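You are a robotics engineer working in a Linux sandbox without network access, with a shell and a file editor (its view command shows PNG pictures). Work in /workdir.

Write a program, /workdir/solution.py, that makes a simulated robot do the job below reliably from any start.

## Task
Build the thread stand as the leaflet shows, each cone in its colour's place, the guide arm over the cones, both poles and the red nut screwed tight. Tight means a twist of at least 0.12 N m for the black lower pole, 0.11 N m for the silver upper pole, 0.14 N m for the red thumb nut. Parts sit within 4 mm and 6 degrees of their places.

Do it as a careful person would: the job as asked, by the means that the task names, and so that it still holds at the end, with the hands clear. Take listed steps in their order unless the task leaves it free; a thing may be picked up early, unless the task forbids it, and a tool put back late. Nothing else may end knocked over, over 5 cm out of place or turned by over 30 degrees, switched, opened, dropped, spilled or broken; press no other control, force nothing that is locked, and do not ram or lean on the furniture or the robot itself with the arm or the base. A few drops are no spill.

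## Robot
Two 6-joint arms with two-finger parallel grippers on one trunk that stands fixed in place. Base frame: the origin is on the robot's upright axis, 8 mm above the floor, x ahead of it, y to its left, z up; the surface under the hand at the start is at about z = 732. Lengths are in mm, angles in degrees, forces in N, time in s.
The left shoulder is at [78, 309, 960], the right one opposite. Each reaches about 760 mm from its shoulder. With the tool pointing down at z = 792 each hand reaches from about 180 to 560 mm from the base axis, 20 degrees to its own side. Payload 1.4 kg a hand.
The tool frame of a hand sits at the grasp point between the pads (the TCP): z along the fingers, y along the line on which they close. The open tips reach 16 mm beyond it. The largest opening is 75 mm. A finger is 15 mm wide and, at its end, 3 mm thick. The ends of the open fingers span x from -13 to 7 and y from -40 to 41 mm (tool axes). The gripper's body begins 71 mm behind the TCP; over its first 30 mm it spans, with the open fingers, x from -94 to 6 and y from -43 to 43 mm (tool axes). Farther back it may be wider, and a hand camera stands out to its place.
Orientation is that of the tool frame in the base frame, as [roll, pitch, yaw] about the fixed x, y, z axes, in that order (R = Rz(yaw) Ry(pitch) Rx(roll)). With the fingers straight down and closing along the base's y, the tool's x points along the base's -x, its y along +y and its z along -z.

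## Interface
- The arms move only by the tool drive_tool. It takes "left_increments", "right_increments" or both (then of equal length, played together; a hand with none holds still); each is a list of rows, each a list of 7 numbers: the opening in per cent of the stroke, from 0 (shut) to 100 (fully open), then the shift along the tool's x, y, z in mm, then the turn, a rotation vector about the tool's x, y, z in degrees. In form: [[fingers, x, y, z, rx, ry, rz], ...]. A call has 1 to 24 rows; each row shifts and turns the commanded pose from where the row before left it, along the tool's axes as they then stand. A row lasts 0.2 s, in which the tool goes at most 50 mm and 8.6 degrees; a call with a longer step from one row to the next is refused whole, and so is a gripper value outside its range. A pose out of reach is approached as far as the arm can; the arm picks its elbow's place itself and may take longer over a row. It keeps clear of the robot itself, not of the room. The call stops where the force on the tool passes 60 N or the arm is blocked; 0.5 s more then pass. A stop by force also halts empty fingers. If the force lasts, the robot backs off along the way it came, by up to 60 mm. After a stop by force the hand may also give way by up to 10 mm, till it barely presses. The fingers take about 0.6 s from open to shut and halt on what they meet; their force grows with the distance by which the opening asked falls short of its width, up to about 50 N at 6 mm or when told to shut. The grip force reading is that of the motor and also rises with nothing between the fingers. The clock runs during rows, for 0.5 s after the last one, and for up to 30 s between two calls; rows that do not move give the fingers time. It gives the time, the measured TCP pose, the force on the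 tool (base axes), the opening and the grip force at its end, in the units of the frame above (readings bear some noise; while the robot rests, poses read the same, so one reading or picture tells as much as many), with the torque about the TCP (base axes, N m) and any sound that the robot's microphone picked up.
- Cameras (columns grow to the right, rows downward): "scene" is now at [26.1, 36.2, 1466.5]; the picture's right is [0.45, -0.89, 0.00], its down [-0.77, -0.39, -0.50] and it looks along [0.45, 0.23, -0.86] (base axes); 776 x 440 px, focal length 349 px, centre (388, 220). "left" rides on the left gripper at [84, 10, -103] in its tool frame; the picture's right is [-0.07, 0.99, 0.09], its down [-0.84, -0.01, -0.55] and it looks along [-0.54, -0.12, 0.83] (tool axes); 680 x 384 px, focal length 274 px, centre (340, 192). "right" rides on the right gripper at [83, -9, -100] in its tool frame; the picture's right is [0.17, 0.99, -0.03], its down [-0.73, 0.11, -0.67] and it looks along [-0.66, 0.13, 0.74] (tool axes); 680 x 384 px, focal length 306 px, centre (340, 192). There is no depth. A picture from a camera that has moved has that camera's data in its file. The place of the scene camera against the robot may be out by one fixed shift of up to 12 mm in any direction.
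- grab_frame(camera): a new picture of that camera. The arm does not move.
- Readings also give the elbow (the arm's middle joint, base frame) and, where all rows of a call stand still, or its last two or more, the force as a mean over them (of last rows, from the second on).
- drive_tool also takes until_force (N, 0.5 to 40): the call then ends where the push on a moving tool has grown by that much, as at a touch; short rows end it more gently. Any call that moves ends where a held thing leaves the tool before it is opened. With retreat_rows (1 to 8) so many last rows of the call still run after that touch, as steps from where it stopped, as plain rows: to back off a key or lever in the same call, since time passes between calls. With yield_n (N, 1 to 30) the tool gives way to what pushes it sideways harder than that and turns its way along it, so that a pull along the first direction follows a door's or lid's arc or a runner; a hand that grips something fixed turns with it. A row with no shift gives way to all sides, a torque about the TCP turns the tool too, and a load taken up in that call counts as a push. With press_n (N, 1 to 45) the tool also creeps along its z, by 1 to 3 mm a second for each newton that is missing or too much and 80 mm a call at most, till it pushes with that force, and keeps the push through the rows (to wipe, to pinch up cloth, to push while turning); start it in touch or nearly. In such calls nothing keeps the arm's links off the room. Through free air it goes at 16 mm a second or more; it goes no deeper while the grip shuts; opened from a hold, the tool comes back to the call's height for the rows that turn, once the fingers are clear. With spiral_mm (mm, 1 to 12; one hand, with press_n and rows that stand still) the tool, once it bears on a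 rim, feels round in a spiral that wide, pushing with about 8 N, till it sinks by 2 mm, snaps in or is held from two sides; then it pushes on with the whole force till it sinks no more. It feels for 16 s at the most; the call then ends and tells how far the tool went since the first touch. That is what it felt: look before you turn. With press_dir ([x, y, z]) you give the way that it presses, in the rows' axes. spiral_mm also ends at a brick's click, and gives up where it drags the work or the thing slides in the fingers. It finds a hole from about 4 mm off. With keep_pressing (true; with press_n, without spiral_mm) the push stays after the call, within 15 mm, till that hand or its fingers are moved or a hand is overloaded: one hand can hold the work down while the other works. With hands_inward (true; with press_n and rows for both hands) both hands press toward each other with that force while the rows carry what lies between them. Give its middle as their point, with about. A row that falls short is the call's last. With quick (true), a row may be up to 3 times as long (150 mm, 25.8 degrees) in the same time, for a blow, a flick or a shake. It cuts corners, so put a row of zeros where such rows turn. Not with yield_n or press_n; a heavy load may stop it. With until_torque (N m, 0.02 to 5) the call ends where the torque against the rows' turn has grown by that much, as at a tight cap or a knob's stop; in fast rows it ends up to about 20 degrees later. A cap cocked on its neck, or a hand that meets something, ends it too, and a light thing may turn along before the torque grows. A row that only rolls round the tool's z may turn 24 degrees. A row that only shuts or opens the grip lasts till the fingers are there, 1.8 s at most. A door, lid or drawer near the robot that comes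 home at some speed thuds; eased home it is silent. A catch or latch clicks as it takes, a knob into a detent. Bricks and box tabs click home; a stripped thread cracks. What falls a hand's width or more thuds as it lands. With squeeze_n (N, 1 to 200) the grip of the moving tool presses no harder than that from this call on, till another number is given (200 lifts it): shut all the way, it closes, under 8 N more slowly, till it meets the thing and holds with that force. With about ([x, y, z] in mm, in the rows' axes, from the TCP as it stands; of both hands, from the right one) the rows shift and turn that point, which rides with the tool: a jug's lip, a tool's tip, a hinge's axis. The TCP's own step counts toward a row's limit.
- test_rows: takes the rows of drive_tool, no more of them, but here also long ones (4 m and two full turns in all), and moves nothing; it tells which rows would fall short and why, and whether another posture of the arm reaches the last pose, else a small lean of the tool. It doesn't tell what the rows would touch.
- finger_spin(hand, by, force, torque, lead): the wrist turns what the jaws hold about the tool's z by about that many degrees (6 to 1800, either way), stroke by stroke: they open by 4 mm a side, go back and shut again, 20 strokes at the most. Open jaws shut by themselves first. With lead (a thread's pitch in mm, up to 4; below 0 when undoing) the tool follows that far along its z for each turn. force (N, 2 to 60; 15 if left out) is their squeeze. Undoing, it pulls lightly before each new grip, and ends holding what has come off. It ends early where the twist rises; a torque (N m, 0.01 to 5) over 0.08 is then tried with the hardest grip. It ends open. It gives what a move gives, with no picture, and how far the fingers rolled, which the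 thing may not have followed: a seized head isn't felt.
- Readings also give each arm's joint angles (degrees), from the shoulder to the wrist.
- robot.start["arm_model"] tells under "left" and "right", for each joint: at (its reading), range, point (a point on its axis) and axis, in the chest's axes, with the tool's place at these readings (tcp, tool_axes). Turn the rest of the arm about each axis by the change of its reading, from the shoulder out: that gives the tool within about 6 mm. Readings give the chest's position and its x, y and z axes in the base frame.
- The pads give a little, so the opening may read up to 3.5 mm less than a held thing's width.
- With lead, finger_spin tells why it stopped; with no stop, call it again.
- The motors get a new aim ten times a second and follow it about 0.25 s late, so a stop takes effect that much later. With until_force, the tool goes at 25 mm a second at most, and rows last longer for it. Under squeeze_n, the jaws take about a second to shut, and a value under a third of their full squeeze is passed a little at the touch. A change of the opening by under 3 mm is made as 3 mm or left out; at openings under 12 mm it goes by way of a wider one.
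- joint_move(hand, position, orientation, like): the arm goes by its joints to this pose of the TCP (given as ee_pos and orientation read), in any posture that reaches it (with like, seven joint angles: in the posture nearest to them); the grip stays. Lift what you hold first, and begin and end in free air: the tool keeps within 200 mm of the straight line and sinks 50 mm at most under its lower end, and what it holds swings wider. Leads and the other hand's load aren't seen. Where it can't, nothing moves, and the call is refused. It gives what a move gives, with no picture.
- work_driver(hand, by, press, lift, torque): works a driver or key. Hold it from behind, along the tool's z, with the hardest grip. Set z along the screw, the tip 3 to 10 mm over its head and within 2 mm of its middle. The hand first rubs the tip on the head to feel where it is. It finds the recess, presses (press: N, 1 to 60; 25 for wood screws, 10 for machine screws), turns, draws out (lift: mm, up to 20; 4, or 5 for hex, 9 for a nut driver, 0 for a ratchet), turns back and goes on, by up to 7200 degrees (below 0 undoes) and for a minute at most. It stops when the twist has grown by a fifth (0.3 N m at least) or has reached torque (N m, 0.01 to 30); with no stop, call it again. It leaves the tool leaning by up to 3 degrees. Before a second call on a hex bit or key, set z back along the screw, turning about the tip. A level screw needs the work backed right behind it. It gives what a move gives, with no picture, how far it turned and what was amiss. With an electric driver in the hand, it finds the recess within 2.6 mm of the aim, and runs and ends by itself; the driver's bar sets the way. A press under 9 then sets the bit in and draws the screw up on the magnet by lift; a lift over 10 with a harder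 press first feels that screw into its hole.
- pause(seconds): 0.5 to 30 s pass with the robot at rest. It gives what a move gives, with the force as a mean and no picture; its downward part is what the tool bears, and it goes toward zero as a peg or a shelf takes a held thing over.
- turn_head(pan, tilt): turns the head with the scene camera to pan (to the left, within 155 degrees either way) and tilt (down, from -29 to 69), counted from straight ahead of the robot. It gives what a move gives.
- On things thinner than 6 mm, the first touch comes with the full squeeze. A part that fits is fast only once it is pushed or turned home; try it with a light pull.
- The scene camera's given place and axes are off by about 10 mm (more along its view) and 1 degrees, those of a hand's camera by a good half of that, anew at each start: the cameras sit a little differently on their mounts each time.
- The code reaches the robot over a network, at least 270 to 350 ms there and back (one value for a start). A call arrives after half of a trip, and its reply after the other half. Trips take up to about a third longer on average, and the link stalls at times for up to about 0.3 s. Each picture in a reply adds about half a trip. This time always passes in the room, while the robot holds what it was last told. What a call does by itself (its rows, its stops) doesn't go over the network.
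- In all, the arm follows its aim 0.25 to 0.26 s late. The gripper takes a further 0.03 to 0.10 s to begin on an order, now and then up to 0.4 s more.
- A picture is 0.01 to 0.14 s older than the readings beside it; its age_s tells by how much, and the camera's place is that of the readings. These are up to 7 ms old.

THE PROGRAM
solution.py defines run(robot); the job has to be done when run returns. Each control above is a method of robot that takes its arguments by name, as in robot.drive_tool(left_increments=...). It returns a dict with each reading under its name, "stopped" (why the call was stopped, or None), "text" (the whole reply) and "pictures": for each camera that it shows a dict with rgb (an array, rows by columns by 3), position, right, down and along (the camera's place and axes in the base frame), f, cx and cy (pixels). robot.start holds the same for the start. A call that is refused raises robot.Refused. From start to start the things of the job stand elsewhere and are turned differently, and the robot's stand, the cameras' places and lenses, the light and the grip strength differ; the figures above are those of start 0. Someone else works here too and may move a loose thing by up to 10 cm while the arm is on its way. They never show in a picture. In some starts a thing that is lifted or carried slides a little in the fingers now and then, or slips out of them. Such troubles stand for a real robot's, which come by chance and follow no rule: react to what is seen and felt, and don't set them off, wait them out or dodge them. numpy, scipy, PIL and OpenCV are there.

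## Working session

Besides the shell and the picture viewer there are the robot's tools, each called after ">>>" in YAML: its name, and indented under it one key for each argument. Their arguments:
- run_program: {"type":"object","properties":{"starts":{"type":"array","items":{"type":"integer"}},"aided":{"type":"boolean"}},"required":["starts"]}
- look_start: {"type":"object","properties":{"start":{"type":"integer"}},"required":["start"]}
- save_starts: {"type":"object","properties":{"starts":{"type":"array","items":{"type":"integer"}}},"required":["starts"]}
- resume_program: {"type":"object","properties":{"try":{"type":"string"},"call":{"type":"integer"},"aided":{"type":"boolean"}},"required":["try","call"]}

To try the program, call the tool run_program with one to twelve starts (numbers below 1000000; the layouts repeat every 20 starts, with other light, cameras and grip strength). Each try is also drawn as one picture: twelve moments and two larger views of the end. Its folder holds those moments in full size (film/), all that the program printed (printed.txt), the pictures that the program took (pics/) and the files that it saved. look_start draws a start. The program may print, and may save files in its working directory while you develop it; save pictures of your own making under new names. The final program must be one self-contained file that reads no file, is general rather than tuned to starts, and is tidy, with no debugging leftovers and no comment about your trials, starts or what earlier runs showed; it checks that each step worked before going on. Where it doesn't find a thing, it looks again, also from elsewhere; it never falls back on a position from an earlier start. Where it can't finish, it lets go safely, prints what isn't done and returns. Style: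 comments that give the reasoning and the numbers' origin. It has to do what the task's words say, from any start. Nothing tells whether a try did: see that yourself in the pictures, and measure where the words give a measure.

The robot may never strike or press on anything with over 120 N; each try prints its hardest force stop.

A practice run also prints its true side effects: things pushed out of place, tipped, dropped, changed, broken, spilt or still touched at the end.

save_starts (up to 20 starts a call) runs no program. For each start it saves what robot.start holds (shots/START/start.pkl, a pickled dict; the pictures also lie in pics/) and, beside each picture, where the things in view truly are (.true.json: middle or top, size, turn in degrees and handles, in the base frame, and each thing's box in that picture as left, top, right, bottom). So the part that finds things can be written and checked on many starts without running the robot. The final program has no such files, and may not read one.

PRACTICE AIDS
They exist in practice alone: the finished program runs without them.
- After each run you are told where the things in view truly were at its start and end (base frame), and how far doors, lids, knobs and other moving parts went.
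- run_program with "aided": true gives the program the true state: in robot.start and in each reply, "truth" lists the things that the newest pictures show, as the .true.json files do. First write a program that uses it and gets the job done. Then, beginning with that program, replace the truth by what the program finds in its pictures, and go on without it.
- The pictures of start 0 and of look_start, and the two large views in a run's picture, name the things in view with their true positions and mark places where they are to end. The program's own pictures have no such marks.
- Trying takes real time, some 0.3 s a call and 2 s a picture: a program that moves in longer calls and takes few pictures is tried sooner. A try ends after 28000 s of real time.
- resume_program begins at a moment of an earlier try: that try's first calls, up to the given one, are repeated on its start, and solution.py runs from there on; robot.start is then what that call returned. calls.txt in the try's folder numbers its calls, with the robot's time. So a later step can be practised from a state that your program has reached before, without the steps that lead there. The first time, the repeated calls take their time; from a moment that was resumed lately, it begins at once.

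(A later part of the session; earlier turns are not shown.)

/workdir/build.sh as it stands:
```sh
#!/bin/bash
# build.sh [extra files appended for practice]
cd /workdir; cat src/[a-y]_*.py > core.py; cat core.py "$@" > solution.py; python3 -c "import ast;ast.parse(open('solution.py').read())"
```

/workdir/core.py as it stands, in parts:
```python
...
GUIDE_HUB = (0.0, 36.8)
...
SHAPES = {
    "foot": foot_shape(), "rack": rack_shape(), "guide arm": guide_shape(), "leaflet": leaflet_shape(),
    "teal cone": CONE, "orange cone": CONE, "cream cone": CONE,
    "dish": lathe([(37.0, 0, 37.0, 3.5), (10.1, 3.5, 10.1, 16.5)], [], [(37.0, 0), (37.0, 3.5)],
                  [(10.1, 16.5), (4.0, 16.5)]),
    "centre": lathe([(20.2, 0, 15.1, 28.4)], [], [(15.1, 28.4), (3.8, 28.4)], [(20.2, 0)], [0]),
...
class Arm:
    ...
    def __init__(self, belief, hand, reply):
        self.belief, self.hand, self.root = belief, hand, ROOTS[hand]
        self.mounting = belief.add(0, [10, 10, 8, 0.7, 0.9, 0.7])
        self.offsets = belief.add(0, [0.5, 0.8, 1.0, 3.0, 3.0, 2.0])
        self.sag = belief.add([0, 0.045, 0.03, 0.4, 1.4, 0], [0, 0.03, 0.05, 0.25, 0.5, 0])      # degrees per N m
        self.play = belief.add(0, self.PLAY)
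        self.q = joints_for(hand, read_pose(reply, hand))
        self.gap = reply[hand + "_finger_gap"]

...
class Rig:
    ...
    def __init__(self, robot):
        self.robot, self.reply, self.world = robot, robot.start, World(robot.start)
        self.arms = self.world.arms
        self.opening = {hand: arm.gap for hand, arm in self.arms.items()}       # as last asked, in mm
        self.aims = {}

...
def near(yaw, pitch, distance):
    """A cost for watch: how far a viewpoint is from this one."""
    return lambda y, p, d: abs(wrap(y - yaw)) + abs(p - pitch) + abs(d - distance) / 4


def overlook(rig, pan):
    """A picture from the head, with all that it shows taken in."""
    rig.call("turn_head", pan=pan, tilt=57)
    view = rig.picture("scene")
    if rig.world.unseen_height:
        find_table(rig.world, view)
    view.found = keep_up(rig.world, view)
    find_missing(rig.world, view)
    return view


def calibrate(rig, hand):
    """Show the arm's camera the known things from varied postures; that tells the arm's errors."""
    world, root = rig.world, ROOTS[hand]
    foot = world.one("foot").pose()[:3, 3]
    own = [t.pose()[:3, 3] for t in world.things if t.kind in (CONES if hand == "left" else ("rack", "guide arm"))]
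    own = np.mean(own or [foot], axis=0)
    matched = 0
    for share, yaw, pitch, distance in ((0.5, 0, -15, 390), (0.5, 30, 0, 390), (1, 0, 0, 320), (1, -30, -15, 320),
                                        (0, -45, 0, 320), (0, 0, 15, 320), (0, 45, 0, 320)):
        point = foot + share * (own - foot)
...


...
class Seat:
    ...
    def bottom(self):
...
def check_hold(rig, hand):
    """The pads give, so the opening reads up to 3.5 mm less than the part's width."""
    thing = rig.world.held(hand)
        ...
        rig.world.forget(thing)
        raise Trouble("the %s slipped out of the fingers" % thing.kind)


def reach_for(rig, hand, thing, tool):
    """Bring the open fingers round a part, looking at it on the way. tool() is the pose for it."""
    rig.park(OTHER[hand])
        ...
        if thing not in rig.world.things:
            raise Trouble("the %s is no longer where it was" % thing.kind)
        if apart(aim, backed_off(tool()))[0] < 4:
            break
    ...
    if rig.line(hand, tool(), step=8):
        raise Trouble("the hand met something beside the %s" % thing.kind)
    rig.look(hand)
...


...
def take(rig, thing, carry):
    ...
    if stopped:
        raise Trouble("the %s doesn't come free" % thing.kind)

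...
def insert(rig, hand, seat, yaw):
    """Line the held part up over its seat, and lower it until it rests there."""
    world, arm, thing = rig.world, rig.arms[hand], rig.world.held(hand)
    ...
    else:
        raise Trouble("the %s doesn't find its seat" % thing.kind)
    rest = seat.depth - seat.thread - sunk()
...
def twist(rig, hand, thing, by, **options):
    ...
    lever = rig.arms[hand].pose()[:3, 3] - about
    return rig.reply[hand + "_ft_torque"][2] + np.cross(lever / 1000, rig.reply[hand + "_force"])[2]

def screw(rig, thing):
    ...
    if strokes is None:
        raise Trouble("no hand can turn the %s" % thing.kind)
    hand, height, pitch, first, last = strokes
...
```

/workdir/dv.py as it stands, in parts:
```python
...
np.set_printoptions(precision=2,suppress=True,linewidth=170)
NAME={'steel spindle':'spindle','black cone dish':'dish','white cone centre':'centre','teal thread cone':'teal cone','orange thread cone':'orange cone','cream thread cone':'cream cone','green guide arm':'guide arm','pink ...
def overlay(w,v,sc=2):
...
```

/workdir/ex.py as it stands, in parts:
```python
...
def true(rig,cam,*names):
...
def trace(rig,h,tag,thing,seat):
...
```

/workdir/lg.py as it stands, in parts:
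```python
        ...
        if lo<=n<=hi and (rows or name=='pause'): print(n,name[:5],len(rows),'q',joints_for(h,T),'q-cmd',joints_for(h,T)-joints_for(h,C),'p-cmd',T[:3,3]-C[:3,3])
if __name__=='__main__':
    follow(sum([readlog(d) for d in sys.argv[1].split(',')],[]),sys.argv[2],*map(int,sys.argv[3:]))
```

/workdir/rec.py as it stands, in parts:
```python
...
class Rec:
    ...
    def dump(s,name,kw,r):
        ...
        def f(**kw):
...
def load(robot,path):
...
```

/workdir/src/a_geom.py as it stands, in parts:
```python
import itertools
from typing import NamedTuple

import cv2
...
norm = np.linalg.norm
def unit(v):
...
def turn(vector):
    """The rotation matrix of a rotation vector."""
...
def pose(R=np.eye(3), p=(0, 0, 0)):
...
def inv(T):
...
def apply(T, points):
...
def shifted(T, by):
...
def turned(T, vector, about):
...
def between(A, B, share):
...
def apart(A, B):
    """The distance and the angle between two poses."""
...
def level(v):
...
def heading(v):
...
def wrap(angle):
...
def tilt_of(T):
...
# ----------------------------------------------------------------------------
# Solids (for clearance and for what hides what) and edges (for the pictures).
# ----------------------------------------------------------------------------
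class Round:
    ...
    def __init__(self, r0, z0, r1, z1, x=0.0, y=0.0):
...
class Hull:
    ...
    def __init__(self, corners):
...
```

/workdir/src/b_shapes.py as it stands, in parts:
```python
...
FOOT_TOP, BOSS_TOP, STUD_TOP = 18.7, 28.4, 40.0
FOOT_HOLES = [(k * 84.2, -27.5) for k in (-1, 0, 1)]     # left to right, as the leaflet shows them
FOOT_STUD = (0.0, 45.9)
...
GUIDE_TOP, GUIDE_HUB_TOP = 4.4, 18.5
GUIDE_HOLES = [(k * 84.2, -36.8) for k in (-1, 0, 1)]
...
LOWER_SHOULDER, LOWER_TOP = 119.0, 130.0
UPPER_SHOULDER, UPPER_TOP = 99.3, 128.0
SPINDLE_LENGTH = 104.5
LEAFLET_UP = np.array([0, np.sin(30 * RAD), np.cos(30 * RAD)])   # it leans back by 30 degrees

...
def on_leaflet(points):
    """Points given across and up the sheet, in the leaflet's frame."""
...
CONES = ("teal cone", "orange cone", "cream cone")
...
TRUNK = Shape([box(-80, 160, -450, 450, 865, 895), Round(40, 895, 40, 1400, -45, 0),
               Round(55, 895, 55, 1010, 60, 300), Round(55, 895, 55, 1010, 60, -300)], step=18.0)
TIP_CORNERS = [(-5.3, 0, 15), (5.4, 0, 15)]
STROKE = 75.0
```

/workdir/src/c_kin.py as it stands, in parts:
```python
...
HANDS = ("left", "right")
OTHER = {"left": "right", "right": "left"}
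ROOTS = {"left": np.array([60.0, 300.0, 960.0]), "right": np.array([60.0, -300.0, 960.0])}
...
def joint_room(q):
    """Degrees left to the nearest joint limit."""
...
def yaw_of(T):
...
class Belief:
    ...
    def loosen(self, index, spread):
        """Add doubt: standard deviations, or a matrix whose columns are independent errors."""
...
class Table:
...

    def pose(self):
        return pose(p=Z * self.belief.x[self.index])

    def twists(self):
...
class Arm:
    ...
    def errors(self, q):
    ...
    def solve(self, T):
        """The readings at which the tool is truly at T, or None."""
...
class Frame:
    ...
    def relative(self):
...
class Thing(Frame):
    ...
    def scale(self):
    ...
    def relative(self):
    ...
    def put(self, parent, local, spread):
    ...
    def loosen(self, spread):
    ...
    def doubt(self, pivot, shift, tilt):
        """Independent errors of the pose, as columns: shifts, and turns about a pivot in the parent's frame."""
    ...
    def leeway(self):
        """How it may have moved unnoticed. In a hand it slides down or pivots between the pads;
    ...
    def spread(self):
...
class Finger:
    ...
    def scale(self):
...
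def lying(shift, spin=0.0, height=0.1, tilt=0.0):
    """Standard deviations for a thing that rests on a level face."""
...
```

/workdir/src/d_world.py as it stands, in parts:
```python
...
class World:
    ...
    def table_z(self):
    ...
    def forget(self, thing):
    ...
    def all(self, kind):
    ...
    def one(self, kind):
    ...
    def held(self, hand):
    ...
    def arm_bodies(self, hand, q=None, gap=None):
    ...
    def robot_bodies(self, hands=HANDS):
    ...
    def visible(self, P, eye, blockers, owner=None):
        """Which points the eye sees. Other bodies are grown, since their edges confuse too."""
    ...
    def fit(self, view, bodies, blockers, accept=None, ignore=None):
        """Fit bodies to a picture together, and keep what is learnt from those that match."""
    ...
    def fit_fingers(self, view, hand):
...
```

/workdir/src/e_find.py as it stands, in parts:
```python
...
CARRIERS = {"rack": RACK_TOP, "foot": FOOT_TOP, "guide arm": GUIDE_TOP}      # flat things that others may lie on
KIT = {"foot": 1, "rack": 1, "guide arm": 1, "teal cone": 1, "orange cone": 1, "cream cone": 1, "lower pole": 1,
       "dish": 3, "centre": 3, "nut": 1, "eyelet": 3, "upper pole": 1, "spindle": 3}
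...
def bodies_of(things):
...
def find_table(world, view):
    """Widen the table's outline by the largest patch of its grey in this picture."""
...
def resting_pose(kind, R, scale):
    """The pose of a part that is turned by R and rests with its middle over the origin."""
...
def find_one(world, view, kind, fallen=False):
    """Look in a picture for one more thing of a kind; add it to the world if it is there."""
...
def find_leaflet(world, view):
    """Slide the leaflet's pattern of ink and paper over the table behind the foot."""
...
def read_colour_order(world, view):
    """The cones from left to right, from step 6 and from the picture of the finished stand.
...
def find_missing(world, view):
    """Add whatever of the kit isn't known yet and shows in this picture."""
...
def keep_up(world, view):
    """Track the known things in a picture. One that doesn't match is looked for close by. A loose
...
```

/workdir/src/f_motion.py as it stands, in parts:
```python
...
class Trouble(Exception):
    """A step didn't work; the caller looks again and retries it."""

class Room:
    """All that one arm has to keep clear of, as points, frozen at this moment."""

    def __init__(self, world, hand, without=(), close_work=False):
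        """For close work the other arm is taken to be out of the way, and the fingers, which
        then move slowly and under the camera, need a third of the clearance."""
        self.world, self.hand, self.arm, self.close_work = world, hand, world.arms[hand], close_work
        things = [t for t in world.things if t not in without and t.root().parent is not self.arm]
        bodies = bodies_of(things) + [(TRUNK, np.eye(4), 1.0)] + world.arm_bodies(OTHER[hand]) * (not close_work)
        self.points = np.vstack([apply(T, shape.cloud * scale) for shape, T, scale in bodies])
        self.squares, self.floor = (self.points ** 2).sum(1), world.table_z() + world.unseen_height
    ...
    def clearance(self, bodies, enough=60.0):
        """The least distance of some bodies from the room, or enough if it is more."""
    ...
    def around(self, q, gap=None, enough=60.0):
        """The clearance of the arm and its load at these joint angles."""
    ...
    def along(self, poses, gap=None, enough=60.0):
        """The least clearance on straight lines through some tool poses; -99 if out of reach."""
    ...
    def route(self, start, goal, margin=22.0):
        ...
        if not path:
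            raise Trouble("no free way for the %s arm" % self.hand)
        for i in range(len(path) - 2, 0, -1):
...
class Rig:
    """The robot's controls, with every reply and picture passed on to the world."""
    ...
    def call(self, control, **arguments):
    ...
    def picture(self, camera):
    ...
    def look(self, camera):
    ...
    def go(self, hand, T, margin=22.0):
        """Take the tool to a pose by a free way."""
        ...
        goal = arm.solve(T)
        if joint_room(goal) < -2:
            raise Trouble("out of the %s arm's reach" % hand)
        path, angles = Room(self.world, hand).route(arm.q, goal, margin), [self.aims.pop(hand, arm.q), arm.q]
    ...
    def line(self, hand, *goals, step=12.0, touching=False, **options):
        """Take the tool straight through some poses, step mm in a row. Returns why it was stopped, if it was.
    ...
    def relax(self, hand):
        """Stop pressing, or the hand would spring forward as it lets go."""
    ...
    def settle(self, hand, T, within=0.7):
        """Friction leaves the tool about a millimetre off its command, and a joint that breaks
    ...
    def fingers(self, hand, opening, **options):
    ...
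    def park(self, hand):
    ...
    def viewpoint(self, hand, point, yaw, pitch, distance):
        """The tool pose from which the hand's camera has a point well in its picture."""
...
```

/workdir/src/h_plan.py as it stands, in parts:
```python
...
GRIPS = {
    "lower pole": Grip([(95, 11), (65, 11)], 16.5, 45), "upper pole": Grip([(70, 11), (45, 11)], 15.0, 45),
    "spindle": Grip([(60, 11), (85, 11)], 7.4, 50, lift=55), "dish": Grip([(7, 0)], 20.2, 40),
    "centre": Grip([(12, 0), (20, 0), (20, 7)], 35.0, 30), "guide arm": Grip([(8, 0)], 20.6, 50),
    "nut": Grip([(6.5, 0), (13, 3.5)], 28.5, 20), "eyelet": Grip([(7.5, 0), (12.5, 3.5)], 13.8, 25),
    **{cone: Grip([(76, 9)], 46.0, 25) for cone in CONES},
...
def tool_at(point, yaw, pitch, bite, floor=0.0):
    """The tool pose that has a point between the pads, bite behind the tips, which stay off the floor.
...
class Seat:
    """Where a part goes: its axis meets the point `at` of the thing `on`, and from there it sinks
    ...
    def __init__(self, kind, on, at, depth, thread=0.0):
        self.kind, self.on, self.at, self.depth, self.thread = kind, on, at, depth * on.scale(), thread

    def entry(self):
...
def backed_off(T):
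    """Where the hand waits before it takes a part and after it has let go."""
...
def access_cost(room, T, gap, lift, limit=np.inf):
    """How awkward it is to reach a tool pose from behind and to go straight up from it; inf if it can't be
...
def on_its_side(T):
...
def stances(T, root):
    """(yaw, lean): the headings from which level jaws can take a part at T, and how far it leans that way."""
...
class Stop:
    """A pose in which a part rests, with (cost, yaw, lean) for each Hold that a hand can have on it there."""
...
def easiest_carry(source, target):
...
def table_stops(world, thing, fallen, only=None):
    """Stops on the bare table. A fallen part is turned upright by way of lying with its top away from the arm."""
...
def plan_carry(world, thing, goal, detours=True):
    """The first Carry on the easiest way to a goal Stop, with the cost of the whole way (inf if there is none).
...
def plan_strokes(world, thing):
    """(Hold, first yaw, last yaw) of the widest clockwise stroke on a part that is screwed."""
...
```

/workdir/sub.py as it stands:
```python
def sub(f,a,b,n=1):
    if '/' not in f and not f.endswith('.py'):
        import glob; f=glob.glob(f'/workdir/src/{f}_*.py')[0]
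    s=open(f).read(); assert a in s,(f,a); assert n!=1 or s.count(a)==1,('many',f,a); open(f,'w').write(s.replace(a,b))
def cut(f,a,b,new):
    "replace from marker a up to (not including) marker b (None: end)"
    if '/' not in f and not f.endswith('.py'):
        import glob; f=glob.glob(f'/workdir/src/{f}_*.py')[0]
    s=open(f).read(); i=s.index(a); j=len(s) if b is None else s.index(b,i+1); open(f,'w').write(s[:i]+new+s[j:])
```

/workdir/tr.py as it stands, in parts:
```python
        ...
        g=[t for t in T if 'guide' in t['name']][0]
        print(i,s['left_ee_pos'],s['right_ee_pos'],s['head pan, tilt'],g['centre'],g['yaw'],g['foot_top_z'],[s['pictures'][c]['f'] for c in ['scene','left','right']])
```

```bash
cd /workdir && python3 - <<'E'
from sub import *
sub('h','''    def pose(self):
        return pose(self.on.root().pose()[:3, :3], self.entry() - Z * (self.depth - self.thread))
''','''    def pose(self, thing, sunk):
        """The pose of the part when it has sunk so far; it heads as the foot does."""
        R = self.on.root().pose()[:3, :3]
        return pose(R, self.entry() - Z * sunk - R @ thing.axis * thing.scale())
''')
sub('h','''        self.kind, self.on, self.at, self.depth, self.thread = kind, on, at, depth * on.scale(), thread
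''','''        self.kind, self.on, self.at = kind, on, at
        self.depth, self.free = depth * on.scale(), (depth - thread) * on.scale()
''')
sub('f','''    def __init__(self, world, hand, without=(), close_work=False):
        """For close work the other arm is taken to be out of the way, and the fingers, which
        then move slowly and under the camera, need a third of the clearance."""''','''    def __init__(self, world, hand, without=(), close_work=False, reserved=()):
        """For close work the other arm is taken to be out of the way, and the fingers, which then move
        slowly and under the camera, need a third of the clearance. reserved: more bodies to avoid."""''')
sub('f','''        bodies = bodies_of(things) + [(TRUNK, np.eye(4), 1.0)] + world.arm_bodies(OTHER[hand]) * (not close_work)
''','''        bodies = [*bodies_of(things), *reserved, *world.robot_bodies([] if close_work else [OTHER[hand]])]
''')
E
cat > src/g_look.py <<'E'


# ----------------------------------------------------------------------------
# Looking around.
# ----------------------------------------------------------------------------
def watch(rig, hand, point, cost, reserved=()):
    """Bring a hand's camera to where it sees a point. cost(yaw, pitch, distance) ranks the
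    viewpoints. Returns whether one could be reached."""
    world, arm = rig.world, rig.arms[hand]
    room, blockers = Room(world, hand, reserved=reserved), world.blockers([OTHER[hand]])
    options = itertools.product(heading(point - arm.root) + np.arange(-90, 91, 15), range(-30, 61, 15),
                                (170, 210, 260, 320, 390, 470))
    routes = 0
    for option in sorted(options, key=lambda option: cost(*option)):
        T = rig.viewpoint(hand, point, *option)
        q, eye = arm.solve(T), (T @ world.cameras[hand].relative())[:3, 3]
        if joint_room(q) > 4 and world.visible(point[None], eye, blockers)[0] and room.around(q) > 28:
            try:
                rig.go(hand, T)
                return True
            except NoWay:
                routes += 1
                if routes == 3:
                    break
    return False


def near(yaw, pitch, distance):
    """A cost for watch: how far a viewpoint is from this one."""
    return lambda y, p, d: abs(wrap(y - yaw)) + abs(p - pitch) + abs(d - distance) / 4


def look_at(rig, hand, thing, side, distance=230):
    """Whether a thing shows in a close picture, taken so many degrees aside of the arm's direction."""
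    P = thing.point(thing.shape.cloud)
    top = level(P.mean(0)) + Z * (P[:, 2].max() + 3)
    wish = near(heading(top - ROOTS[hand]) + side, 15, distance)
    return watch(rig, hand, top, wish) and thing in rig.look(hand).found


def confirm(rig, hand, thing):
    """Look at a thing from other sides until it shows."""
    return any(thing in rig.world.things and look_at(rig, hand, thing, side) for side in (35, -35, 0))


def overlook(rig, pan=15):
    """A picture from the head, with all that it shows taken in."""
    if norm(np.subtract(rig.reply["head pan, tilt"], (pan, 57))) > 2:
        rig.call("turn_head", pan=pan, tilt=57)
    view = rig.picture("scene")
    if rig.world.unseen_height:
        find_table(rig.world, view)
    view.found = keep_up(rig.world, view)
    find_missing(rig.world, view)
    return view


def search_views(rig):
    """Pictures of the whole table: from the head, then from each hand over its own side."""
    for hand in HANDS:
        rig.park(hand)
    for pan in (15, 40, -15):
        yield overlook(rig, pan)
    for hand, rows in (("left", (50, 300, 550)), ("right", (50, -200))):
        for y, x in itertools.product(rows, (350, 580)):
            point = np.array([x, y, rig.world.table_z() + 110])
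            if watch(rig, hand, point, near(heading(point - ROOTS[hand]), -15, 260)):
                yield rig.look(hand)
        rig.park(hand)


def look_for(rig, kind, count):
    """Search until so many things of a kind are known, standing or fallen. Returns whether they are."""
    world, views = rig.world, search_views(rig)
    while len(world.all(kind)) < count:
        view = next(views, None)
        if view is None:
            return False
        if view.found and len(world.all(kind)) < count:
            find_one(world, view, kind, fallen=True)
    return True


def calibrate(rig, hand):
    """Show the arm's camera the known things from varied postures; that tells the arm's errors."""
    world, root = rig.world, ROOTS[hand]
    foot = world.one("foot").pose()[:3, 3]
    own = [t.pose()[:3, 3] for t in world.things if t.kind in (CONES if hand == "left" else ("rack", "guide arm"))]
    own = np.mean(own or [foot], axis=0)
    matched = 0
    for share, yaw, pitch, distance in ((0.5, 0, -15, 280), (0.5, 30, 0, 280), (1, 0, 0, 210), (1, -30, -15, 210),
                                        (0, -45, 0, 210), (0, 0, 15, 210), (0, 45, 0, 210)):
        point = foot + share * (own - foot)
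        if watch(rig, hand, point + Z * 110, near(heading(point - root) + yaw, pitch, distance)):
            view = rig.picture(hand)
            if rig.opening[hand] > 30 and world.fit_fingers(view, hand):
                rig.fingers(hand, 25)
                view = rig.picture(hand)
                world.fit_fingers(view, hand)
            matched += len(keep_up(world, view)) > 1
            if matched > 2:
                find_missing(world, view)
    rig.fingers(hand, STROKE)
    rig.park(hand)
    if matched < 4:
        raise Trouble("the %s camera's pictures don't agree with the head's" % hand)


def survey(rig):
    """Find the kit, learn the arms' errors and read the leaflet. Returns the cones from left to right."""
    world = rig.world
    view = world.view("scene", rig.robot.start["pictures"]["scene"])
    find_table(world, view)
    if find_one(world, view, "foot"):
        find_leaflet(world, view)       # it stands tall enough to be in an arm's way
    for hand in HANDS:
        rig.opening[hand] = STROKE
        rig.park(hand)
    for pan in (10, 35, -12):
        overlook(rig, pan)
    if not world.one("foot") or not world.one("leaflet"):
        raise Trouble("the foot or the leaflet doesn't show")
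    for hand in HANDS:
        calibrate(rig, hand)
    world.unseen_height = 0.0
    orders = [read_colour_order(world, overlook(rig))]
    for hand, side in itertools.product(HANDS, (0, 30, -30)):
        if orders[-1] and orders.count(orders[-1]) > 1:
            break
        point = world.one("leaflet").point(on_leaflet([(0, 100)])[0] - 5 * Y)
        if watch(rig, hand, point, near(heading(point - ROOTS[hand]) + side, 30, 320)):
            view = rig.look(hand)
            world.fit(view, [world.one("leaflet")], world.blockers())
            orders.append(read_colour_order(world, view))
    else:
        raise Trouble("the cones' colours can't be read from the leaflet")
    for kind, count in KIT.items():
        look_for(rig, kind, count)
    return orders[-1]
E
cat > src/i_skills.py <<'E'


# ----------------------------------------------------------------------------
# Taking, setting down, inserting and screwing.
# ----------------------------------------------------------------------------
def check_hold(rig, hand):
    """The pads give, so the opening reads up to 3.5 mm less than the part's width."""
    thing = rig.world.held(hand)
    if thing and rig.arms[hand].gap < GRIPS[thing.kind].width * 0.8 - 3.5:
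        rig.world.forget(thing)
        raise Trouble("the %s slipped out of the fingers" % thing.kind)


def reach_for(rig, hand, thing, tool):
    """Bring the open fingers round a part, looking at it on the way. tool() is the pose for it."""
    world, gap, planned = rig.world, GRIPS[thing.kind].gap, tool()
    rig.park(OTHER[hand])
    rig.fingers(hand, gap)
    if not thing.built:
        look_at(rig, hand, thing, 30, 260)
    for attempt in range(4):
        if thing not in world.things or apart(planned, tool())[0] > 20:
            raise Trouble("the %s is no longer where it was" % thing.kind)
        aim = backed_off(tool())
        rig.go(hand, aim)
        view = rig.look(hand)
        if thing not in view.found and not attempt:
            if not confirm(rig, hand, thing) and thing in world.things and not thing.built:
                world.forget(thing)
        elif thing in world.things and apart(aim, backed_off(tool()))[0] < 4:
            break
    if thing not in world.things or Room(world, hand, [thing], True).along([backed_off(tool()), tool()], gap) < 1:
        raise Trouble("the way to the %s isn't free" % thing.kind)
    if rig.line(hand, between(backed_off(tool()), tool(), 0.3), tool(), step=8):
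        raise Trouble("the hand met something beside the %s" % thing.kind)
    rig.look(hand)
    if thing not in world.things:
        raise Trouble("the %s is no longer where it was" % thing.kind)
    rig.settle(hand, tool())


def take(rig, thing, carry):
    hold, grip = carry.hold, GRIPS[thing.kind]
    hand, arm, yaw = hold.hand, rig.arms[hold.hand], carry.source.ways[hold][1]

    def tool():
        stance = min(stances(thing.pose(), arm.root), key=lambda stance: abs(wrap(stance[0] - yaw)))
        return hold.tool(thing, thing.pose(), *stance)

    reach_for(rig, hand, thing, tool)
    rig.fingers(hand, 0, squeeze_n=grip.squeeze)
    # The pads centre the part between them.
    local = inv(arm.pose()) @ thing.pose()
    local[1, 3] -= apply(local, (thing.axis + Z * hold.height) * thing.scale())[1]
    thing.put(arm, local, np.zeros(6))
    thing.loosen(thing.doubt(Z * 8, (0.5, 0.2, 0.5), (0.6, 1.0, 0.6)))
    rig.holds[hand] = hold
    check_hold(rig, hand)
    stopped = rig.line(hand, shifted(arm.pose(), Z * grip.lift), step=7)
    check_hold(rig, hand)
    if stopped:
        raise Trouble("the %s doesn't come free" % thing.kind)


def over(thing, T, yaw, lean=0.0):
    """The tool pose that brings a held part to T. A round part may head any way, so the hand heads to yaw."""
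    local = thing.relative()
    axis = local[:3, 2]
    across = unit(Y - axis * axis[1])
    R = turn(Z * yaw) @ turn(Y * lean) @ np.array([np.cross(across, axis), across, axis])
    if thing.kind == "guide arm":
        R = turn(Z * (heading(T[:3, 0]) - heading(R @ local[:3, 0]))) @ R
    mouth = thing.axis * thing.scale()
    return pose(R, apply(T, mouth) - R @ apply(local, mouth))


def let_go(rig, hand, parent, T):
    """Open the fingers and draw back; the part stays on parent, about at T."""
    thing = rig.world.held(hand)
    rig.relax(hand)
    rig.fingers(hand, GRIPS[thing.kind].gap)
    thing.put(parent, inv(parent.pose()) @ T, lying(0, thing.kind in CARRIERS or on_its_side(T)))
    thing.loosen(thing.leeway())
    withdraw(rig, hand)


def withdraw(rig, hand):
    rig.line(hand, backed_off(rig.arms[hand].pose()), step=8)


def set_down(rig, hand, stop):
    """Put the held part on the table."""
    world, thing = rig.world, rig.world.held(hand)

    def aim(up):
        T = over(thing, stop.pose, *stop.ways[rig.holds[hand]][1:])
        lowest = apply(T, [*apply(thing.relative(), thing.shape.cloud * thing.scale()), *TIP_CORNERS])[:, 2].min()
        return shifted(T, Z * (world.table_z() + up - lowest))

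    rig.go(hand, aim(25))
    rig.look(hand)
    rig.line(hand, aim(5), step=6)
    rig.settle(hand, aim(4), 1.5)
    rig.line(hand, aim(-2.5), step=2, touching=True)
    check_hold(rig, hand)
    let_go(rig, hand, world.table, stop.pose)
    rig.look(hand)


def insert(rig, hand, seat, yaw):
    """Line the held part up over its seat, and lower it until it rests there."""
    world, arm, thing = rig.world, rig.arms[hand], rig.world.held(hand)

    def aim(sunk, aside=0.0):
        return shifted(over(thing, seat.pose(thing, sunk), yaw), aside)

    def sunk():
        return (seat.entry() - thing.point(thing.axis))[2]

    def lower(to, aside, step):
        rig.line(hand, aim(to, aside), step=step, touching=True, until_force=16)
        trace(rig, hand, "lower %.0f" % to, thing, seat)

    def across(y, p, d):
        return abs(abs(wrap(y - yaw)) - 90) / 2 + abs(p - 25) / 2 + d / 4

    rig.go(hand, aim(-18))
    if seat.on.kind == "spindle":
        seat.on.loosen(0.5 * seat.on.leeway()[:, 3:])       # it rocks in its hole
    # The hand's own camera can't tell how far out the part is; the other one, from the side, can.
    way = [body for T in (aim(seat.free), aim(seat.free / 2), backed_off(aim(seat.free)))
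           for body in world.arm_bodies(hand, arm.solve(T), STROKE)]
    cameras = [hand]
    if thing.kind not in CONES and watch(rig, OTHER[hand], seat.entry() + Z * 2, across, way):
        cameras.append(OTHER[hand])
    for attempt in range(7):
        check_hold(rig, hand)
        seen = [t for camera in cameras for t in rig.look(camera).found]
        if seat.on not in seen and seat.on.kind in CARRIERS:
            raise Trouble("the %s isn't where it was" % seat.on.kind)
        # Later tries go round the first aim, in case the pictures are a little off.
        aside = 0.55 * np.sqrt(max(attempt - 1, 0)) * turn(Z * (yaw + 137.5 * attempt)) @ X
        rig.line(hand, aim(-5, aside), step=5, until_force=16)
        rig.look(hand)
        rig.settle(hand, aim(-3, aside), 0.6)
        trace(rig, hand, "hover", thing, seat)
        # A part that is caught on the rim seems to sink by up to 3 mm, as the arm bends.
        lower(min(seat.free + 3, 6.5), aside, 2)
        if seat.free > 5 and sunk() > 3.8:
            # It follows a leaning spindle, which is where it should be at the bottom.
            aside = level(seat.on.point(seat.at - Z * seat.free) - seat.entry())
            if seat.free > 25:
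                lower(seat.free - 12, aside, 5)
                rig.aims.pop(hand, None)        # what it lacks here is sag, not pressure
            lower(seat.free + 3.5, aside, 3)
        rig.relax(hand)
        check_hold(rig, hand)
        rig.look(hand)
        trace(rig, hand, "rest", thing, seat)
        if -min(3.0, 0.45 * seat.free) < sunk() - seat.free < 2.5 + 0.1 * seat.free:
            return
        rig.line(hand, shifted(arm.pose(), Z * (max(sunk(), 0) + 9)), step=5)
    raise Trouble("the %s doesn't find its seat" % thing.kind)


def leave(rig, hand, seat):
    """Let go of a part in its seat, and see that it stays there."""
    world, thing = rig.world, rig.world.held(hand)
    T = seat.pose(thing, seat.free)
    thing.built = True
    let_go(rig, hand, seat.on.root(), T)
    seen = thing in rig.look(hand).found
    trace(rig, hand, "left", thing, seat)
    if seat.free > 10:      # it went down so far on its pin that it can't have come off
        return
    if not seen and not confirm(rig, hand, thing):
        world.forget(thing)
        raise Trouble("the %s doesn't show in its seat" % thing.kind)
    if norm(thing.pose()[:3, 3] - T[:3, 3]) > 2.8:
        thing.built = False
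        raise Trouble("the %s sits beside its seat" % thing.kind)


def twist(rig, hand, thing, by, down=0.0, **options):
    """Turn the hand clockwise about a part's axis. Returns the torque against it at the end, in N m."""
    T, about, count = shifted(rig.arms[hand].pose(), -Z * down), thing.pose()[:3, 3], int(abs(by) / 7) + 1
    rig.line(hand, *[turned(T, -Z * by * (i + 1) / count, about) for i in range(count)], touching=down > 0, **options)
    lever = rig.arms[hand].pose()[:3, 3] - about
    return rig.reply[hand + "_ft_torque"][2] + np.cross(lever / 1000, rig.reply[hand + "_force"])[2]


LEAD = 1.25         # mm a turn: the studs are M8
TIGHT = 0.2         # N m beyond the arm's friction: the task's 0.11 to 0.14, and room for the reading's error


def screw(rig, thing, seat):
    """Turn a part that sits on its thread until it is down and tight."""
    grip, strokes = GRIPS[thing.kind], plan_strokes(rig.world, thing)
    if strokes is None:
        raise Trouble("no hand can turn the %s" % thing.kind)
    hold, first, last = strokes
    hand, arm, friction = hold.hand, rig.arms[hold.hand], [0.08]
    debug("strokes", strokes)

    def tool():
        return hold.tool(thing, thing.pose(), first)

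    def left_to_go():
        return seat.depth - (seat.entry() - thing.pose()[:3, 3])[2]

    def regrip(sunk):
        rig.relax(hand)
        rig.fingers(hand, grip.width + 13)
        twist(rig, hand, thing, wrap(yaw_of(arm.pose()) - first))
        thing.local = shifted(thing.local, -Z * np.clip(left_to_go(), 0, sunk))
        thing.loosen(lying(0, height=0.3))
        rig.look(hand)
        rig.settle(hand, tool(), 1.2)
        if rig.fingers(hand, 0, squeeze_n=grip.squeeze) < 0.8 * grip.width - 3.5:
            raise Trouble("the %s isn't between the fingers" % thing.kind)

    reach_for(rig, hand, thing, tool)
    rig.fingers(hand, 0, squeeze_n=grip.squeeze)
    lead, idle = LEAD * (first - last) / 360, 0
    for stroke in range(int((left_to_go() + 3) / lead)):
        # A light push lets the thread take.
        torque = twist(rig, hand, thing, first - last, 3.0 * (stroke < 2), until_torque=0.25)
        stalled = rig.reply["stopped"] or torque > np.median(friction) + TIGHT
        debug(" stroke", stroke, "%.2f %.1f" % (torque, left_to_go()), thing.match, rig.reply["stopped"])
        idle += left_to_go() < 0.1
        if not stalled and left_to_go() > 1:
            friction.append(torque)
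        regrip(lead)
        if (stalled or idle > 2) and left_to_go() < 2:
            # A stop on torque lets the arm spring back, which can undo the thread. So end with
            # small steps that only go forward; the pads slip before anything can strip.
            twists = []
            while len(twists) < 8 and (len(twists) < 2 or min(twists[-2:]) < 1.4 * TIGHT):
                twists.append(twist(rig, hand, thing, 5) - np.median(friction))
            debug(" final", np.array(twists), left_to_go())
            if sorted(twists[-4:])[-2] > TIGHT:
                rig.fingers(hand, grip.gap)
                withdraw(rig, hand)
                thing.put(thing.parent, inv(thing.parent.pose()) @ seat.pose(thing, seat.depth), lying(0.2, 0, 0.3, 0.2))
                return
            regrip(0)
    raise Trouble("the %s doesn't get tight" % thing.kind)


def skew(guide):
    """How far the guide arm's bar is turned from the row of cones."""
    return wrap(heading(guide.relative()[:3, 0]))


def square(rig, guide):
    """The guide arm swings freely until the nut is tight. If it stands askew, shut the fingers
    lightly where its bar or its spoke should be. At its ends, a degree makes 2 mm."""
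    world = rig.world
    hand = min(HANDS, key=lambda hand: norm(guide.pose()[:3, 3] - ROOTS[hand]))
    for _ in range(4):
        rig.park(OTHER[hand])
        guide.loosen(guide.leeway()[:, 5:])
        guide.steady = False
        if not confirm(rig, hand, guide):
            guide.loosen(4 * guide.leeway()[:, 5:])
            raise Trouble("the guide arm doesn't show over the cones")
        debug(" skew", skew(guide))
        if abs(skew(guide)) < 1.2:
            return
        T = turned(guide.pose(), -Z * np.clip(skew(guide), -15, 15), guide.point(guide.axis))
        rooms = {hand: Room(world, hand, close_work=True) for hand in HANDS}
        pinches = [(hand, tool_at(apply(T, at), heading(T[:3, 0]) + spin + back, pitch, 6))
                   for at, spin in (((0, -8, 2), 90), ((-70, -36.8, 2), 0), ((70, -36.8, 2), 0))
                   for hand, back, pitch in itertools.product(HANDS, (0, 180), (24, 36, 48))]
        costs = [access_cost(rooms[hand], tool, STROKE, 10) for hand, tool in pinches]
        if min(costs) == np.inf:
            break
        hand, tool = pinches[np.argmin(costs)]
        rig.park(OTHER[hand])
        rig.fingers(hand, STROKE)
        rig.go(hand, backed_off(tool))
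        rig.line(hand, tool, step=8)
        rig.settle(hand, tool, 0.5)
        for opening in (55, 40, 28, 0, 45):
            rig.fingers(hand, opening, squeeze_n=6)
        withdraw(rig, hand)
    if abs(skew(guide)) > 3:
        raise Trouble("the guide arm stays askew")
E
cat > src/j_main.py <<'E'


# ----------------------------------------------------------------------------
# The job.
# ----------------------------------------------------------------------------
def clear_hands(rig):
    """Get both arms free of the work, put down what they still hold, and park them."""
    world = rig.world
    for hand in sorted(HANDS, key=lambda hand: world.held(hand) is not None):
        arm = rig.arms[hand]
        with suppress(Trouble):
            check_hold(rig, hand)
        rig.relax(hand)
        thing = world.held(hand)
        if thing is None and rig.opening[hand] == 0:
            rig.fingers(hand, min(STROKE, arm.gap + 15))
        room, T = Room(world, hand), arm.pose()
        if room.around(arm.q) < 10:
            ways = [shifted(T, Z * up) for up in (30, 60, 110)] + [backed_off(T)] * (thing is None)
            with suppress(Trouble):
                rig.line(hand, max(ways, key=lambda way: room.along([between(T, way, 0.8), way], enough=20)), step=8)
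        if thing:
            stops = table_stops(world, thing, False, [rig.holds[hand]])
            stop = min(stops, key=lambda stop: min(stop.ways.values(), default=(np.inf,))[0], default=None)
            if stop and stop.ways:
                set_down(rig, hand, stop)
        rig.park(hand)


def persist(rig, step, *arguments, tries=8):
    """Do a step; after trouble, get clear, look again and repeat it."""
    for left in reversed(range(tries)):
        try:
            return step(rig, *arguments)
        except Trouble as trouble:
            if not left:
                raise
            print("Trying again:", trouble)
            with suppress(Trouble):
                clear_hands(rig)
            overlook(rig)


def unload(rig, guide):
    """Move what lies on the guide arm to the table."""
    world = rig.world
    for thing in [t for t in world.things if t.parent is world.table and t.kind in GRIPS and t is not guide]:
        if guide.shape.distance(apply(inv(guide.pose()), thing.point(thing.shape.cloud))).min() < 2:
            source = Stop(world, thing, thing.pose(), 30)
            carry = min((easiest_carry(source, stop) for stop in table_stops(world, thing, tilt_of(thing.pose()) > 15)),
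                        key=lambda carry: carry.cost)
            if carry.hold is None:
                raise Trouble("the %s on the guide arm is out of reach" % thing.kind)
            take(rig, thing, carry)
            set_down(rig, carry.hold.hand, carry.target)


def fit_part(rig, seat):
    """Bring a loose part of the right kind to a seat. Returns it."""
    world, kind = rig.world, seat.kind
    overlook(rig)
    for _ in range(6):
        if not look_for(rig, kind, 1 + sum(t.built for t in world.all(kind))):
            raise Trouble("no loose %s can be found" % kind)
        loose = [t for t in world.all(kind) if not t.built]
        if kind == "guide arm":
            unload(rig, loose[0])
        goal = Stop(world, loose[0], seat.pose(loose[0], seat.free), seat.free + 18)
        hand = next((hand for hand in HANDS if world.held(hand) in loose), None)
        if hand is None:
            loose.sort(key=lambda thing: plan_carry(world, thing, goal, False).cost if len(loose) > 1 else 0)
            plans = ((thing, plan_carry(world, thing, goal)) for thing in loose)
            thing, carry = next(((thing, carry) for thing, carry in plans if carry.cost < np.inf), (None, None))
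            if carry is None:
                raise Trouble("no hand can bring a %s to its seat" % kind)
            debug(kind, thing.pose()[:3, 3], "%.0f" % carry.cost, carry.hold, carry.target is goal or carry.target.pose[:3, 2:].T)
            hand = carry.hold.hand
            take(rig, thing, carry)
            if carry.target is not goal:
                set_down(rig, hand, carry.target)
                continue
        if rig.holds[hand] not in goal.ways:
            raise Trouble("the seat of the %s is out of reach" % kind)
        thing = world.held(hand)
        insert(rig, hand, seat, goal.ways[rig.holds[hand]][1])
        leave(rig, hand, seat)
        return thing
    raise Trouble("the %s doesn't get to its seat" % kind)


def fit_row(rig, seats):
    """Fill three seats, the farthest first, so that no hand has to reach over a finished one."""
    far = sorted(seats, key=lambda seat: -min(norm(seat.entry() - root) for root in ROOTS.values()))
    parts = {seat: persist(rig, fit_part, seat) for seat in far}
    return [parts[seat] for seat in seats]


def on_spindles(kinds, spindles, rest):
    """Seats on the spindles for parts that come to rest so high over the foot's underside."""
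    return [Seat(kind, spindle, Z * SPINDLE_LENGTH, SPINDLE_LENGTH + SPINDLE_REST - rest)
            for kind, spindle in zip(kinds, spindles)]


STEPS = ("finding the kit", "the lower pole", "the spindles", "the dishes", "the centres", "the cones",
         "the upper pole", "the guide arm", "the nut", "the eyelets")


def build(rig):
    """The leaflet's steps in its order; yields after each of STEPS."""
    cones = survey(rig)
    foot = rig.world.one("foot")
    yield
    seat = Seat("lower pole", foot, (*FOOT_STUD, STUD_TOP), STUD_TOP - BOSS_TOP, POLE_THREAD)
    lower = persist(rig, fit_part, seat)
    persist(rig, screw, lower, seat, tries=3)
    yield
    spindles = fit_row(rig, [Seat("spindle", foot, (*at, FOOT_TOP), FOOT_TOP - SPINDLE_REST) for at in FOOT_HOLES])
    yield
    for kinds, rest in ((["dish"] * 3, FOOT_TOP), (["centre"] * 3, CENTRE_REST), (cones, CONE_REST)):
        fit_row(rig, on_spindles(kinds, spindles, rest))
        yield
    seat = Seat("upper pole", lower, Z * LOWER_TOP, LOWER_TOP - LOWER_SHOULDER, POLE_THREAD)
    upper = persist(rig, fit_part, seat)
    persist(rig, screw, upper, seat, tries=3)
    yield
    guide = persist(rig, fit_part, Seat("guide arm", upper, Z * UPPER_TOP, UPPER_TOP - UPPER_SHOULDER))
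    yield
    seat = Seat("nut", upper, Z * UPPER_TOP, UPPER_TOP - UPPER_SHOULDER - GUIDE_HUB_TOP, NUT_THREAD)
    nut = persist(rig, fit_part, seat)
    persist(rig, square, guide, tries=3)
    persist(rig, screw, nut, seat, tries=3)
    yield
    fit_row(rig, [Seat("eyelet", guide, (*at, GUIDE_TOP), EYELET_STEM) for at in GUIDE_HOLES])
    yield


def run(robot):
    rig, done = Rig(robot), 0
    try:
        for _ in build(rig):
            done += 1
        print("The thread stand is built.")
    except Trouble as trouble:
        print("Stopped because %s. Not done: %s." % (trouble, ", ".join(STEPS[done:])))
    with suppress(Trouble):
        clear_hands(rig)
E
python3 - <<'E'
from sub import *
sub('a','import itertools\n','import itertools\nfrom contextlib import suppress\n')
sub('b','''SPINDLE_LENGTH = 104.5
''','''SPINDLE_LENGTH, EYELET_STEM = 104.5, 4.3
SPINDLE_REST, CENTRE_REST, CONE_REST = 1.0, 35.0, 22.5      # heights over the foot's underside, once built
POLE_THREAD, NUT_THREAD = 4.3, 7.4      # how far these are from their seats when the thread stops them
''')
sub('f','''class Room:''','''class NoWay(Trouble):
    """An arm has no free way to a pose; nothing has moved."""


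class Room:''')
sub('f','raise Trouble("no free way','raise NoWay("no free way')
sub('f','''        if joint_room(goal) < -2:
            raise Trouble(''','''        if joint_room(goal) < -2:
            raise NoWay(''')
E
./build.sh; python3 - <<'E'
from dv import *
n,rig=pickle.load(open('/workdir/runs/014_start0/d/ck_nut.pkl','rb'));w=rig.world
print(w.belief.x[w.size],w.table_z())
for t in w.things:
    if t.built: print(t.kind,t.relative()[:3,3]/t.scale(),'%.1f'%tilt_of(t.pose()),t.spread())
E
python3 -c "
import json;[print(t) for t in json.load(open('shots/0/pics/000_scene.true.json'))['things'][:4]]"
```

```text
[1.] 736.3579010579374
spindle [-84.05 -26.78   2.59] 0.4 [0.08 0.11 0.09 0.07 0.03 0.  ]
spindle [ -0.34 -27.78   1.54] 0.2 [0.1  0.1  0.13 0.05 0.05 0.  ]
spindle [ 84.17 -27.57   0.36] 0.3 [0.15 0.12 0.11 0.07 0.07 0.  ]
guide arm [  1.05   9.34 248.14] 2.2 [0.22 0.22 0.2  0.08 0.07 0.1 ]
teal cone [-82.77 -24.61  22.81] 0.4 [0.18 0.15 0.11 0.07 0.07 0.  ]
orange cone [  2.03 -26.09  23.7 ] 0.1 [0.2  0.37 0.17 0.15 0.09 0.  ]
cream cone [ 85.63 -25.65  23.14] 0.0 [0.19 0.23 0.12 0.11 0.11 0.  ]
lower pole [ 0.05 45.88 28.48] 0.1 [0.09 0.09 0.13 0.07 0.05 0.  ]
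dish [-83.6  -27.41  19.13] 0.1 [0.06 0.07 0.07 0.05 0.05 0.  ]
dish [  0.44 -27.46  19.22] 0.1 [0.07 0.08 0.08 0.06 0.05 0.  ]
dish [ 84.59 -27.82  19.17] 0.2 [0.09 0.07 0.08 0.05 0.05 0.  ]
centre [-83.57 -26.87  36.3 ] 0.1 [0.1  0.09 0.08 0.11 0.11 0.  ]
centre [  0.58 -25.98  36.34] 1.2 [0.14 0.12 0.12 0.19 0.17 0.  ]
centre [ 85.13 -27.19  36.33] 0.5 [0.22 0.12 0.16 0.17 0.21 0.  ]
nut [ -0.24  47.79 270.54] 0.6 [0.18 0.43 1.13 0.16 0.14 0.  ]
upper pole [  0.34  45.55 149.35] 0.0 [0.13 0.16 0.19 0.06 0.03 0.  ]
{'name': 'steel spindle', 'centre': [493.0, -98.0, 792.0], 'size': [8.0, 8.0, 105.0], 'yaw': -142.0, 'tilt': 0, 'foot_top_z': [739.0, 845.0], 'box': [535, 221, 551, 240]}
{'name': 'black cone dish', 'centre': [275.0, 515.0, 740.0], 'size': [75.0, 75.0, 17.0], 'yaw': 13.0, 'tilt': 0, 'foot_top_z': [732.0, 749.0], 'box': [238, 203, 271, 231]}
{'name': 'white cone centre', 'centre': [302.0, 310.0, 746.0], 'size': [41.0, 41.0, 29.0], 'yaw': 131.0, 'tilt': 0, 'foot_top_z': [732.0, 760.0], 'box': [324, 231, 342, 250]}
{'name': 'teal thread cone', 'centre': [412.0, 394.0, 784.0], 'size': [55.0, 55.0, 105.0], 'yaw': -138.0, 'tilt': 0, 'foot_top_z': [732.0, 837.0], 'box': [312, 163, 338, 203]}
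```

```bash
cd /workdir && python3 - <<'E'
from sub import *
sub('b','= 1.0, 35.0, 22.5 ','= 3.4, 36.0, 22.8 ')
sub('b','POLE_THREAD, NUT_THREAD = 4.3, 7.4      # how far these are from their seats when the thread stops them','''# How far a screwed part goes down over its stud, and how much of that takes turning.
THREADS = {"lower pole": (11.6, 4.0), "upper pole": (9.4, 3.4), "nut": (9.6, 6.9)}''')
sub('j','STUD_TOP - BOSS_TOP, POLE_THREAD)','*THREADS["lower pole"])')
sub('j','LOWER_TOP - LOWER_SHOULDER, POLE_THREAD)','*THREADS["upper pole"])')
sub('j','UPPER_TOP - UPPER_SHOULDER - GUIDE_HUB_TOP, NUT_THREAD)','*THREADS["nut"])')
sub('f','self.aims = {}','self.aims, self.holds = {}, {}')
E
cat > full.py <<'E'
"""practice wrapper round core.build: log, overlays, checkpoints"""
import sys; sys.path.insert(0,'/workdir')
from dv import *
from rec import Rec
import core,traceback,builtins
S={}
def debug(*a):
    print(S['rig'].robot.n,*a,file=S['f'],flush=True)
def trace(rig,h,tag,thing,seat):
    r=rig.reply;extra=[l for l in r['text'].split('\n') if not l.startswith(('left','right','chest','head','t:')) and l.strip()]
    debug('  ',tag,turn(-Z*yaw_of(rig.arms[h].pose()))@(thing.point(thing.axis)-seat.entry()),'m %.2f'%(thing.match or 0),'F',r[h+'_force'],r[h+'_finger_gap'])
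core.trace=trace;core.debug=debug;core.print=lambda *a:debug('!!',*a)
_ku=core.keep_up
def ku(w,v):
    before=list(w.things);f=_ku(w,v)
    if S:
        cv2.imwrite(f"d/o{S['rig'].robot.n:04d}.jpg",overlay(w,v),[1,88])
        gone=[(t.kind,t.pose()[:2,3].round().tolist()) for t in before if t not in w.things]
        if gone or not f: debug('forgot',gone,'found',len(f))
    return f
core.keep_up=ku
_rf=core.refit
def rf(w,v,t):
    A=t.pose();m=t.support;ok=_rf(w,v,t)
    if ok and S and (t.parent is not w.table or apart(A,t.pose())[0]>4): debug('refit',t.kind,'%.1f mm %.1f deg'%apart(A,t.pose()),'%.2f>%.2f'%(m,t.support))
    return ok
core.refit=rf
_call=Rig.call
def call(self,c,**k):
    s=_call(self,c,**k);extra=[l for l in self.reply['text'].split('\n') if not l.startswith(('left','right','chest','head','t:')) and l.strip()]
    if extra: debug('  >',' | '.join(extra)[:160])
    return s
Rig.call=call
def ck(name):
    rig=S['rig'];robot=rig.robot;rig.robot=None;pickle.dump((robot.n,rig,S['res']),open(f'd/ck_{robot.n}.pkl','wb'));rig.robot=robot
    debug('== done',name,'t=%.0f'%rig.reply['t'],'real %.0f cpu %.0f'%(time.time()-S['t0'],time.process_time()))
class Enough(Exception): pass
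def memo(f):
    def g(rig,*a,**k):
        i=S['i'];S['i']+=1
        if i<len(S['res']): return S['res'][i]
        if i>=S['upto']: raise Enough
        r=f(rig,*a,**k);S['res'].append(r)
        if i==0: debug(r,[(k,len(rig.world.all(k))) for k in KIT if len(rig.world.all(k))!=KIT[k]],'foot',rig.world.one('foot').pose()[:3,3],'size',rig.world.belief.x[rig.world.size])
        ck('%d %s'%(i,' '.join(getattr(x,'__name__',None) or x.kind for x in a[:2])));return r
    return g
core.persist=memo(core.persist);core.survey=memo(core.survey)
def start(robot,path=None,upto=99):
    if path:
        n,rig,res=pickle.load(open(path,'rb'));rig.robot=Rec(robot,n)
        for t in rig.world.things: t.shape=SHAPES[t.kind]
    else: rig=Rig(Rec(robot));res=[]
    S.update(rig=rig,res=res,i=0,f=open('d/out.txt','w'),t0=time.time(),upto=upto);return rig
def go(robot,path=None,upto=99):
    rig=start(robot,path,upto)
    try:
        for _ in build(rig): pass
        debug('BUILT');print('built')
    except Enough: pass
    except Exception as e: debug('FAILED',traceback.format_exc()[-900:]);print('failed',S['i'],repr(e)[:150])
    try: clear_hands(rig);overlook(rig)
    except Exception as e: debug('END',repr(e))
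    ck('end')
E
cat > f.sh <<'E'
#!/bin/bash
# f.sh [args of full.go]
cd /workdir; cat src/[a-y]_*.py > core.py; echo "import sys; sys.path.insert(0,'/workdir')
import full
def run(robot): full.go(robot,$1)" > solution.py; python3 -c "import full"; python3 -m pyflakes core.py 2>/dev/null | grep -v "'trace'\|'debug'"
E
chmod +x f.sh; ./f.sh; python3 - <<'E'
from dv import *
n,rig=pickle.load(open('/workdir/runs/014_start0/d/ck_nut.pkl','rb'));w=rig.world
for t in w.things: t.axis=np.array([*(GUIDE_HUB if t.kind == "guide arm" else (0, 0)), 0.0])
g=w.one('guide arm')
for at in GUIDE_HOLES[::2]:
  s=Seat('eyelet',g,(*at,GUIDE_TOP),4.3);t=w.one('eyelet');t0=time.time();goal=Stop(w,t,s.pose(t,s.free),22);print('goal',len(goal.ways),min(goal.ways.items(),key=lambda k:k[1][0]),time.time()-t0)
  for t in w.all('eyelet'):
    t0=time.time();c=plan_carry(w,t,goal);print(t.pose()[:3,3],c.cost,c.hold,c.target is goal or c.target.pose[:3,2:].T,time.time()-t0)
for R in turn(X*180),turn(Y*54),turn(-Y*90):
    t.local=shifted(resting_pose('eyelet',R,1),(450,-20,0));t0=time.time();c=plan_carry(w,t,goal);print(t.pose()[:3,3],c.cost,c.hold,c.target is goal or c.target.pose[:3,2:].T,time.time()-t0)
E
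```

```text
goal 34 (Hold(hand='left', height=7.5, bite=0, pitch=36, side=None), (np.float64(26.682759251447628), np.float64(-60.690464385624935), np.float64(0.0))) 1.243349313735962
[285.96  -0.75 736.36] 33.77108522329444 Hold(hand='left', height=7.5, bite=0, pitch=36, side=None) True 1.560326337814331
[ 437.21 -306.99  736.23] 84.09212319955992 Hold(hand='right', height=12.5, bite=3.5, pitch=30, side=None) [[  0.     0.     1.  ]
 [370.    20.   736.36]] 6.8681769371032715
[ 636.15 -115.95  736.35] 95.68826718540231 Hold(hand='right', height=12.5, bite=3.5, pitch=30, side=None) [[  0.     0.     1.  ]
 [370.    20.   736.36]] 6.490862131118774
goal 34 (Hold(hand='left', height=7.5, bite=0, pitch=42, side=None), (np.float64(24.372666148024244), np.float64(-60.690464385624935), np.float64(0.0))) 0.9371688365936279
[285.96  -0.75 736.36] 31.71647903646354 Hold(hand='left', height=7.5, bite=0, pitch=42, side=None) True 1.5034444332122803
[ 437.21 -306.99  736.23] 82.03528765696322 Hold(hand='right', height=12.5, bite=3.5, pitch=30, side=None) [[  0.     0.     1.  ]
 [370.    20.   736.36]] 6.593376159667969
[ 636.15 -115.95  736.35] 93.63143164280561 Hold(hand='right', height=12.5, bite=3.5, pitch=30, side=None) [[  0.     0.     1.  ]
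 [370.    20.   736.36]] 6.617096424102783
[450.   -20.   749.36] inf None True 12.683604717254639
[444.74 -20.   739.43] 67.67377783284054 Hold(hand='right', height=12.5, bite=3.5, pitch=54, side=None) True 0.15949034690856934
[456.5  -20.   743.26] 234.1120571574649 Hold(hand='right', height=12.5, bite=3.5, pitch=-90, side=None) [[  0.74  -0.67   0.  ]
 [365.17  24.36 743.26]] 8.029218435287476
```

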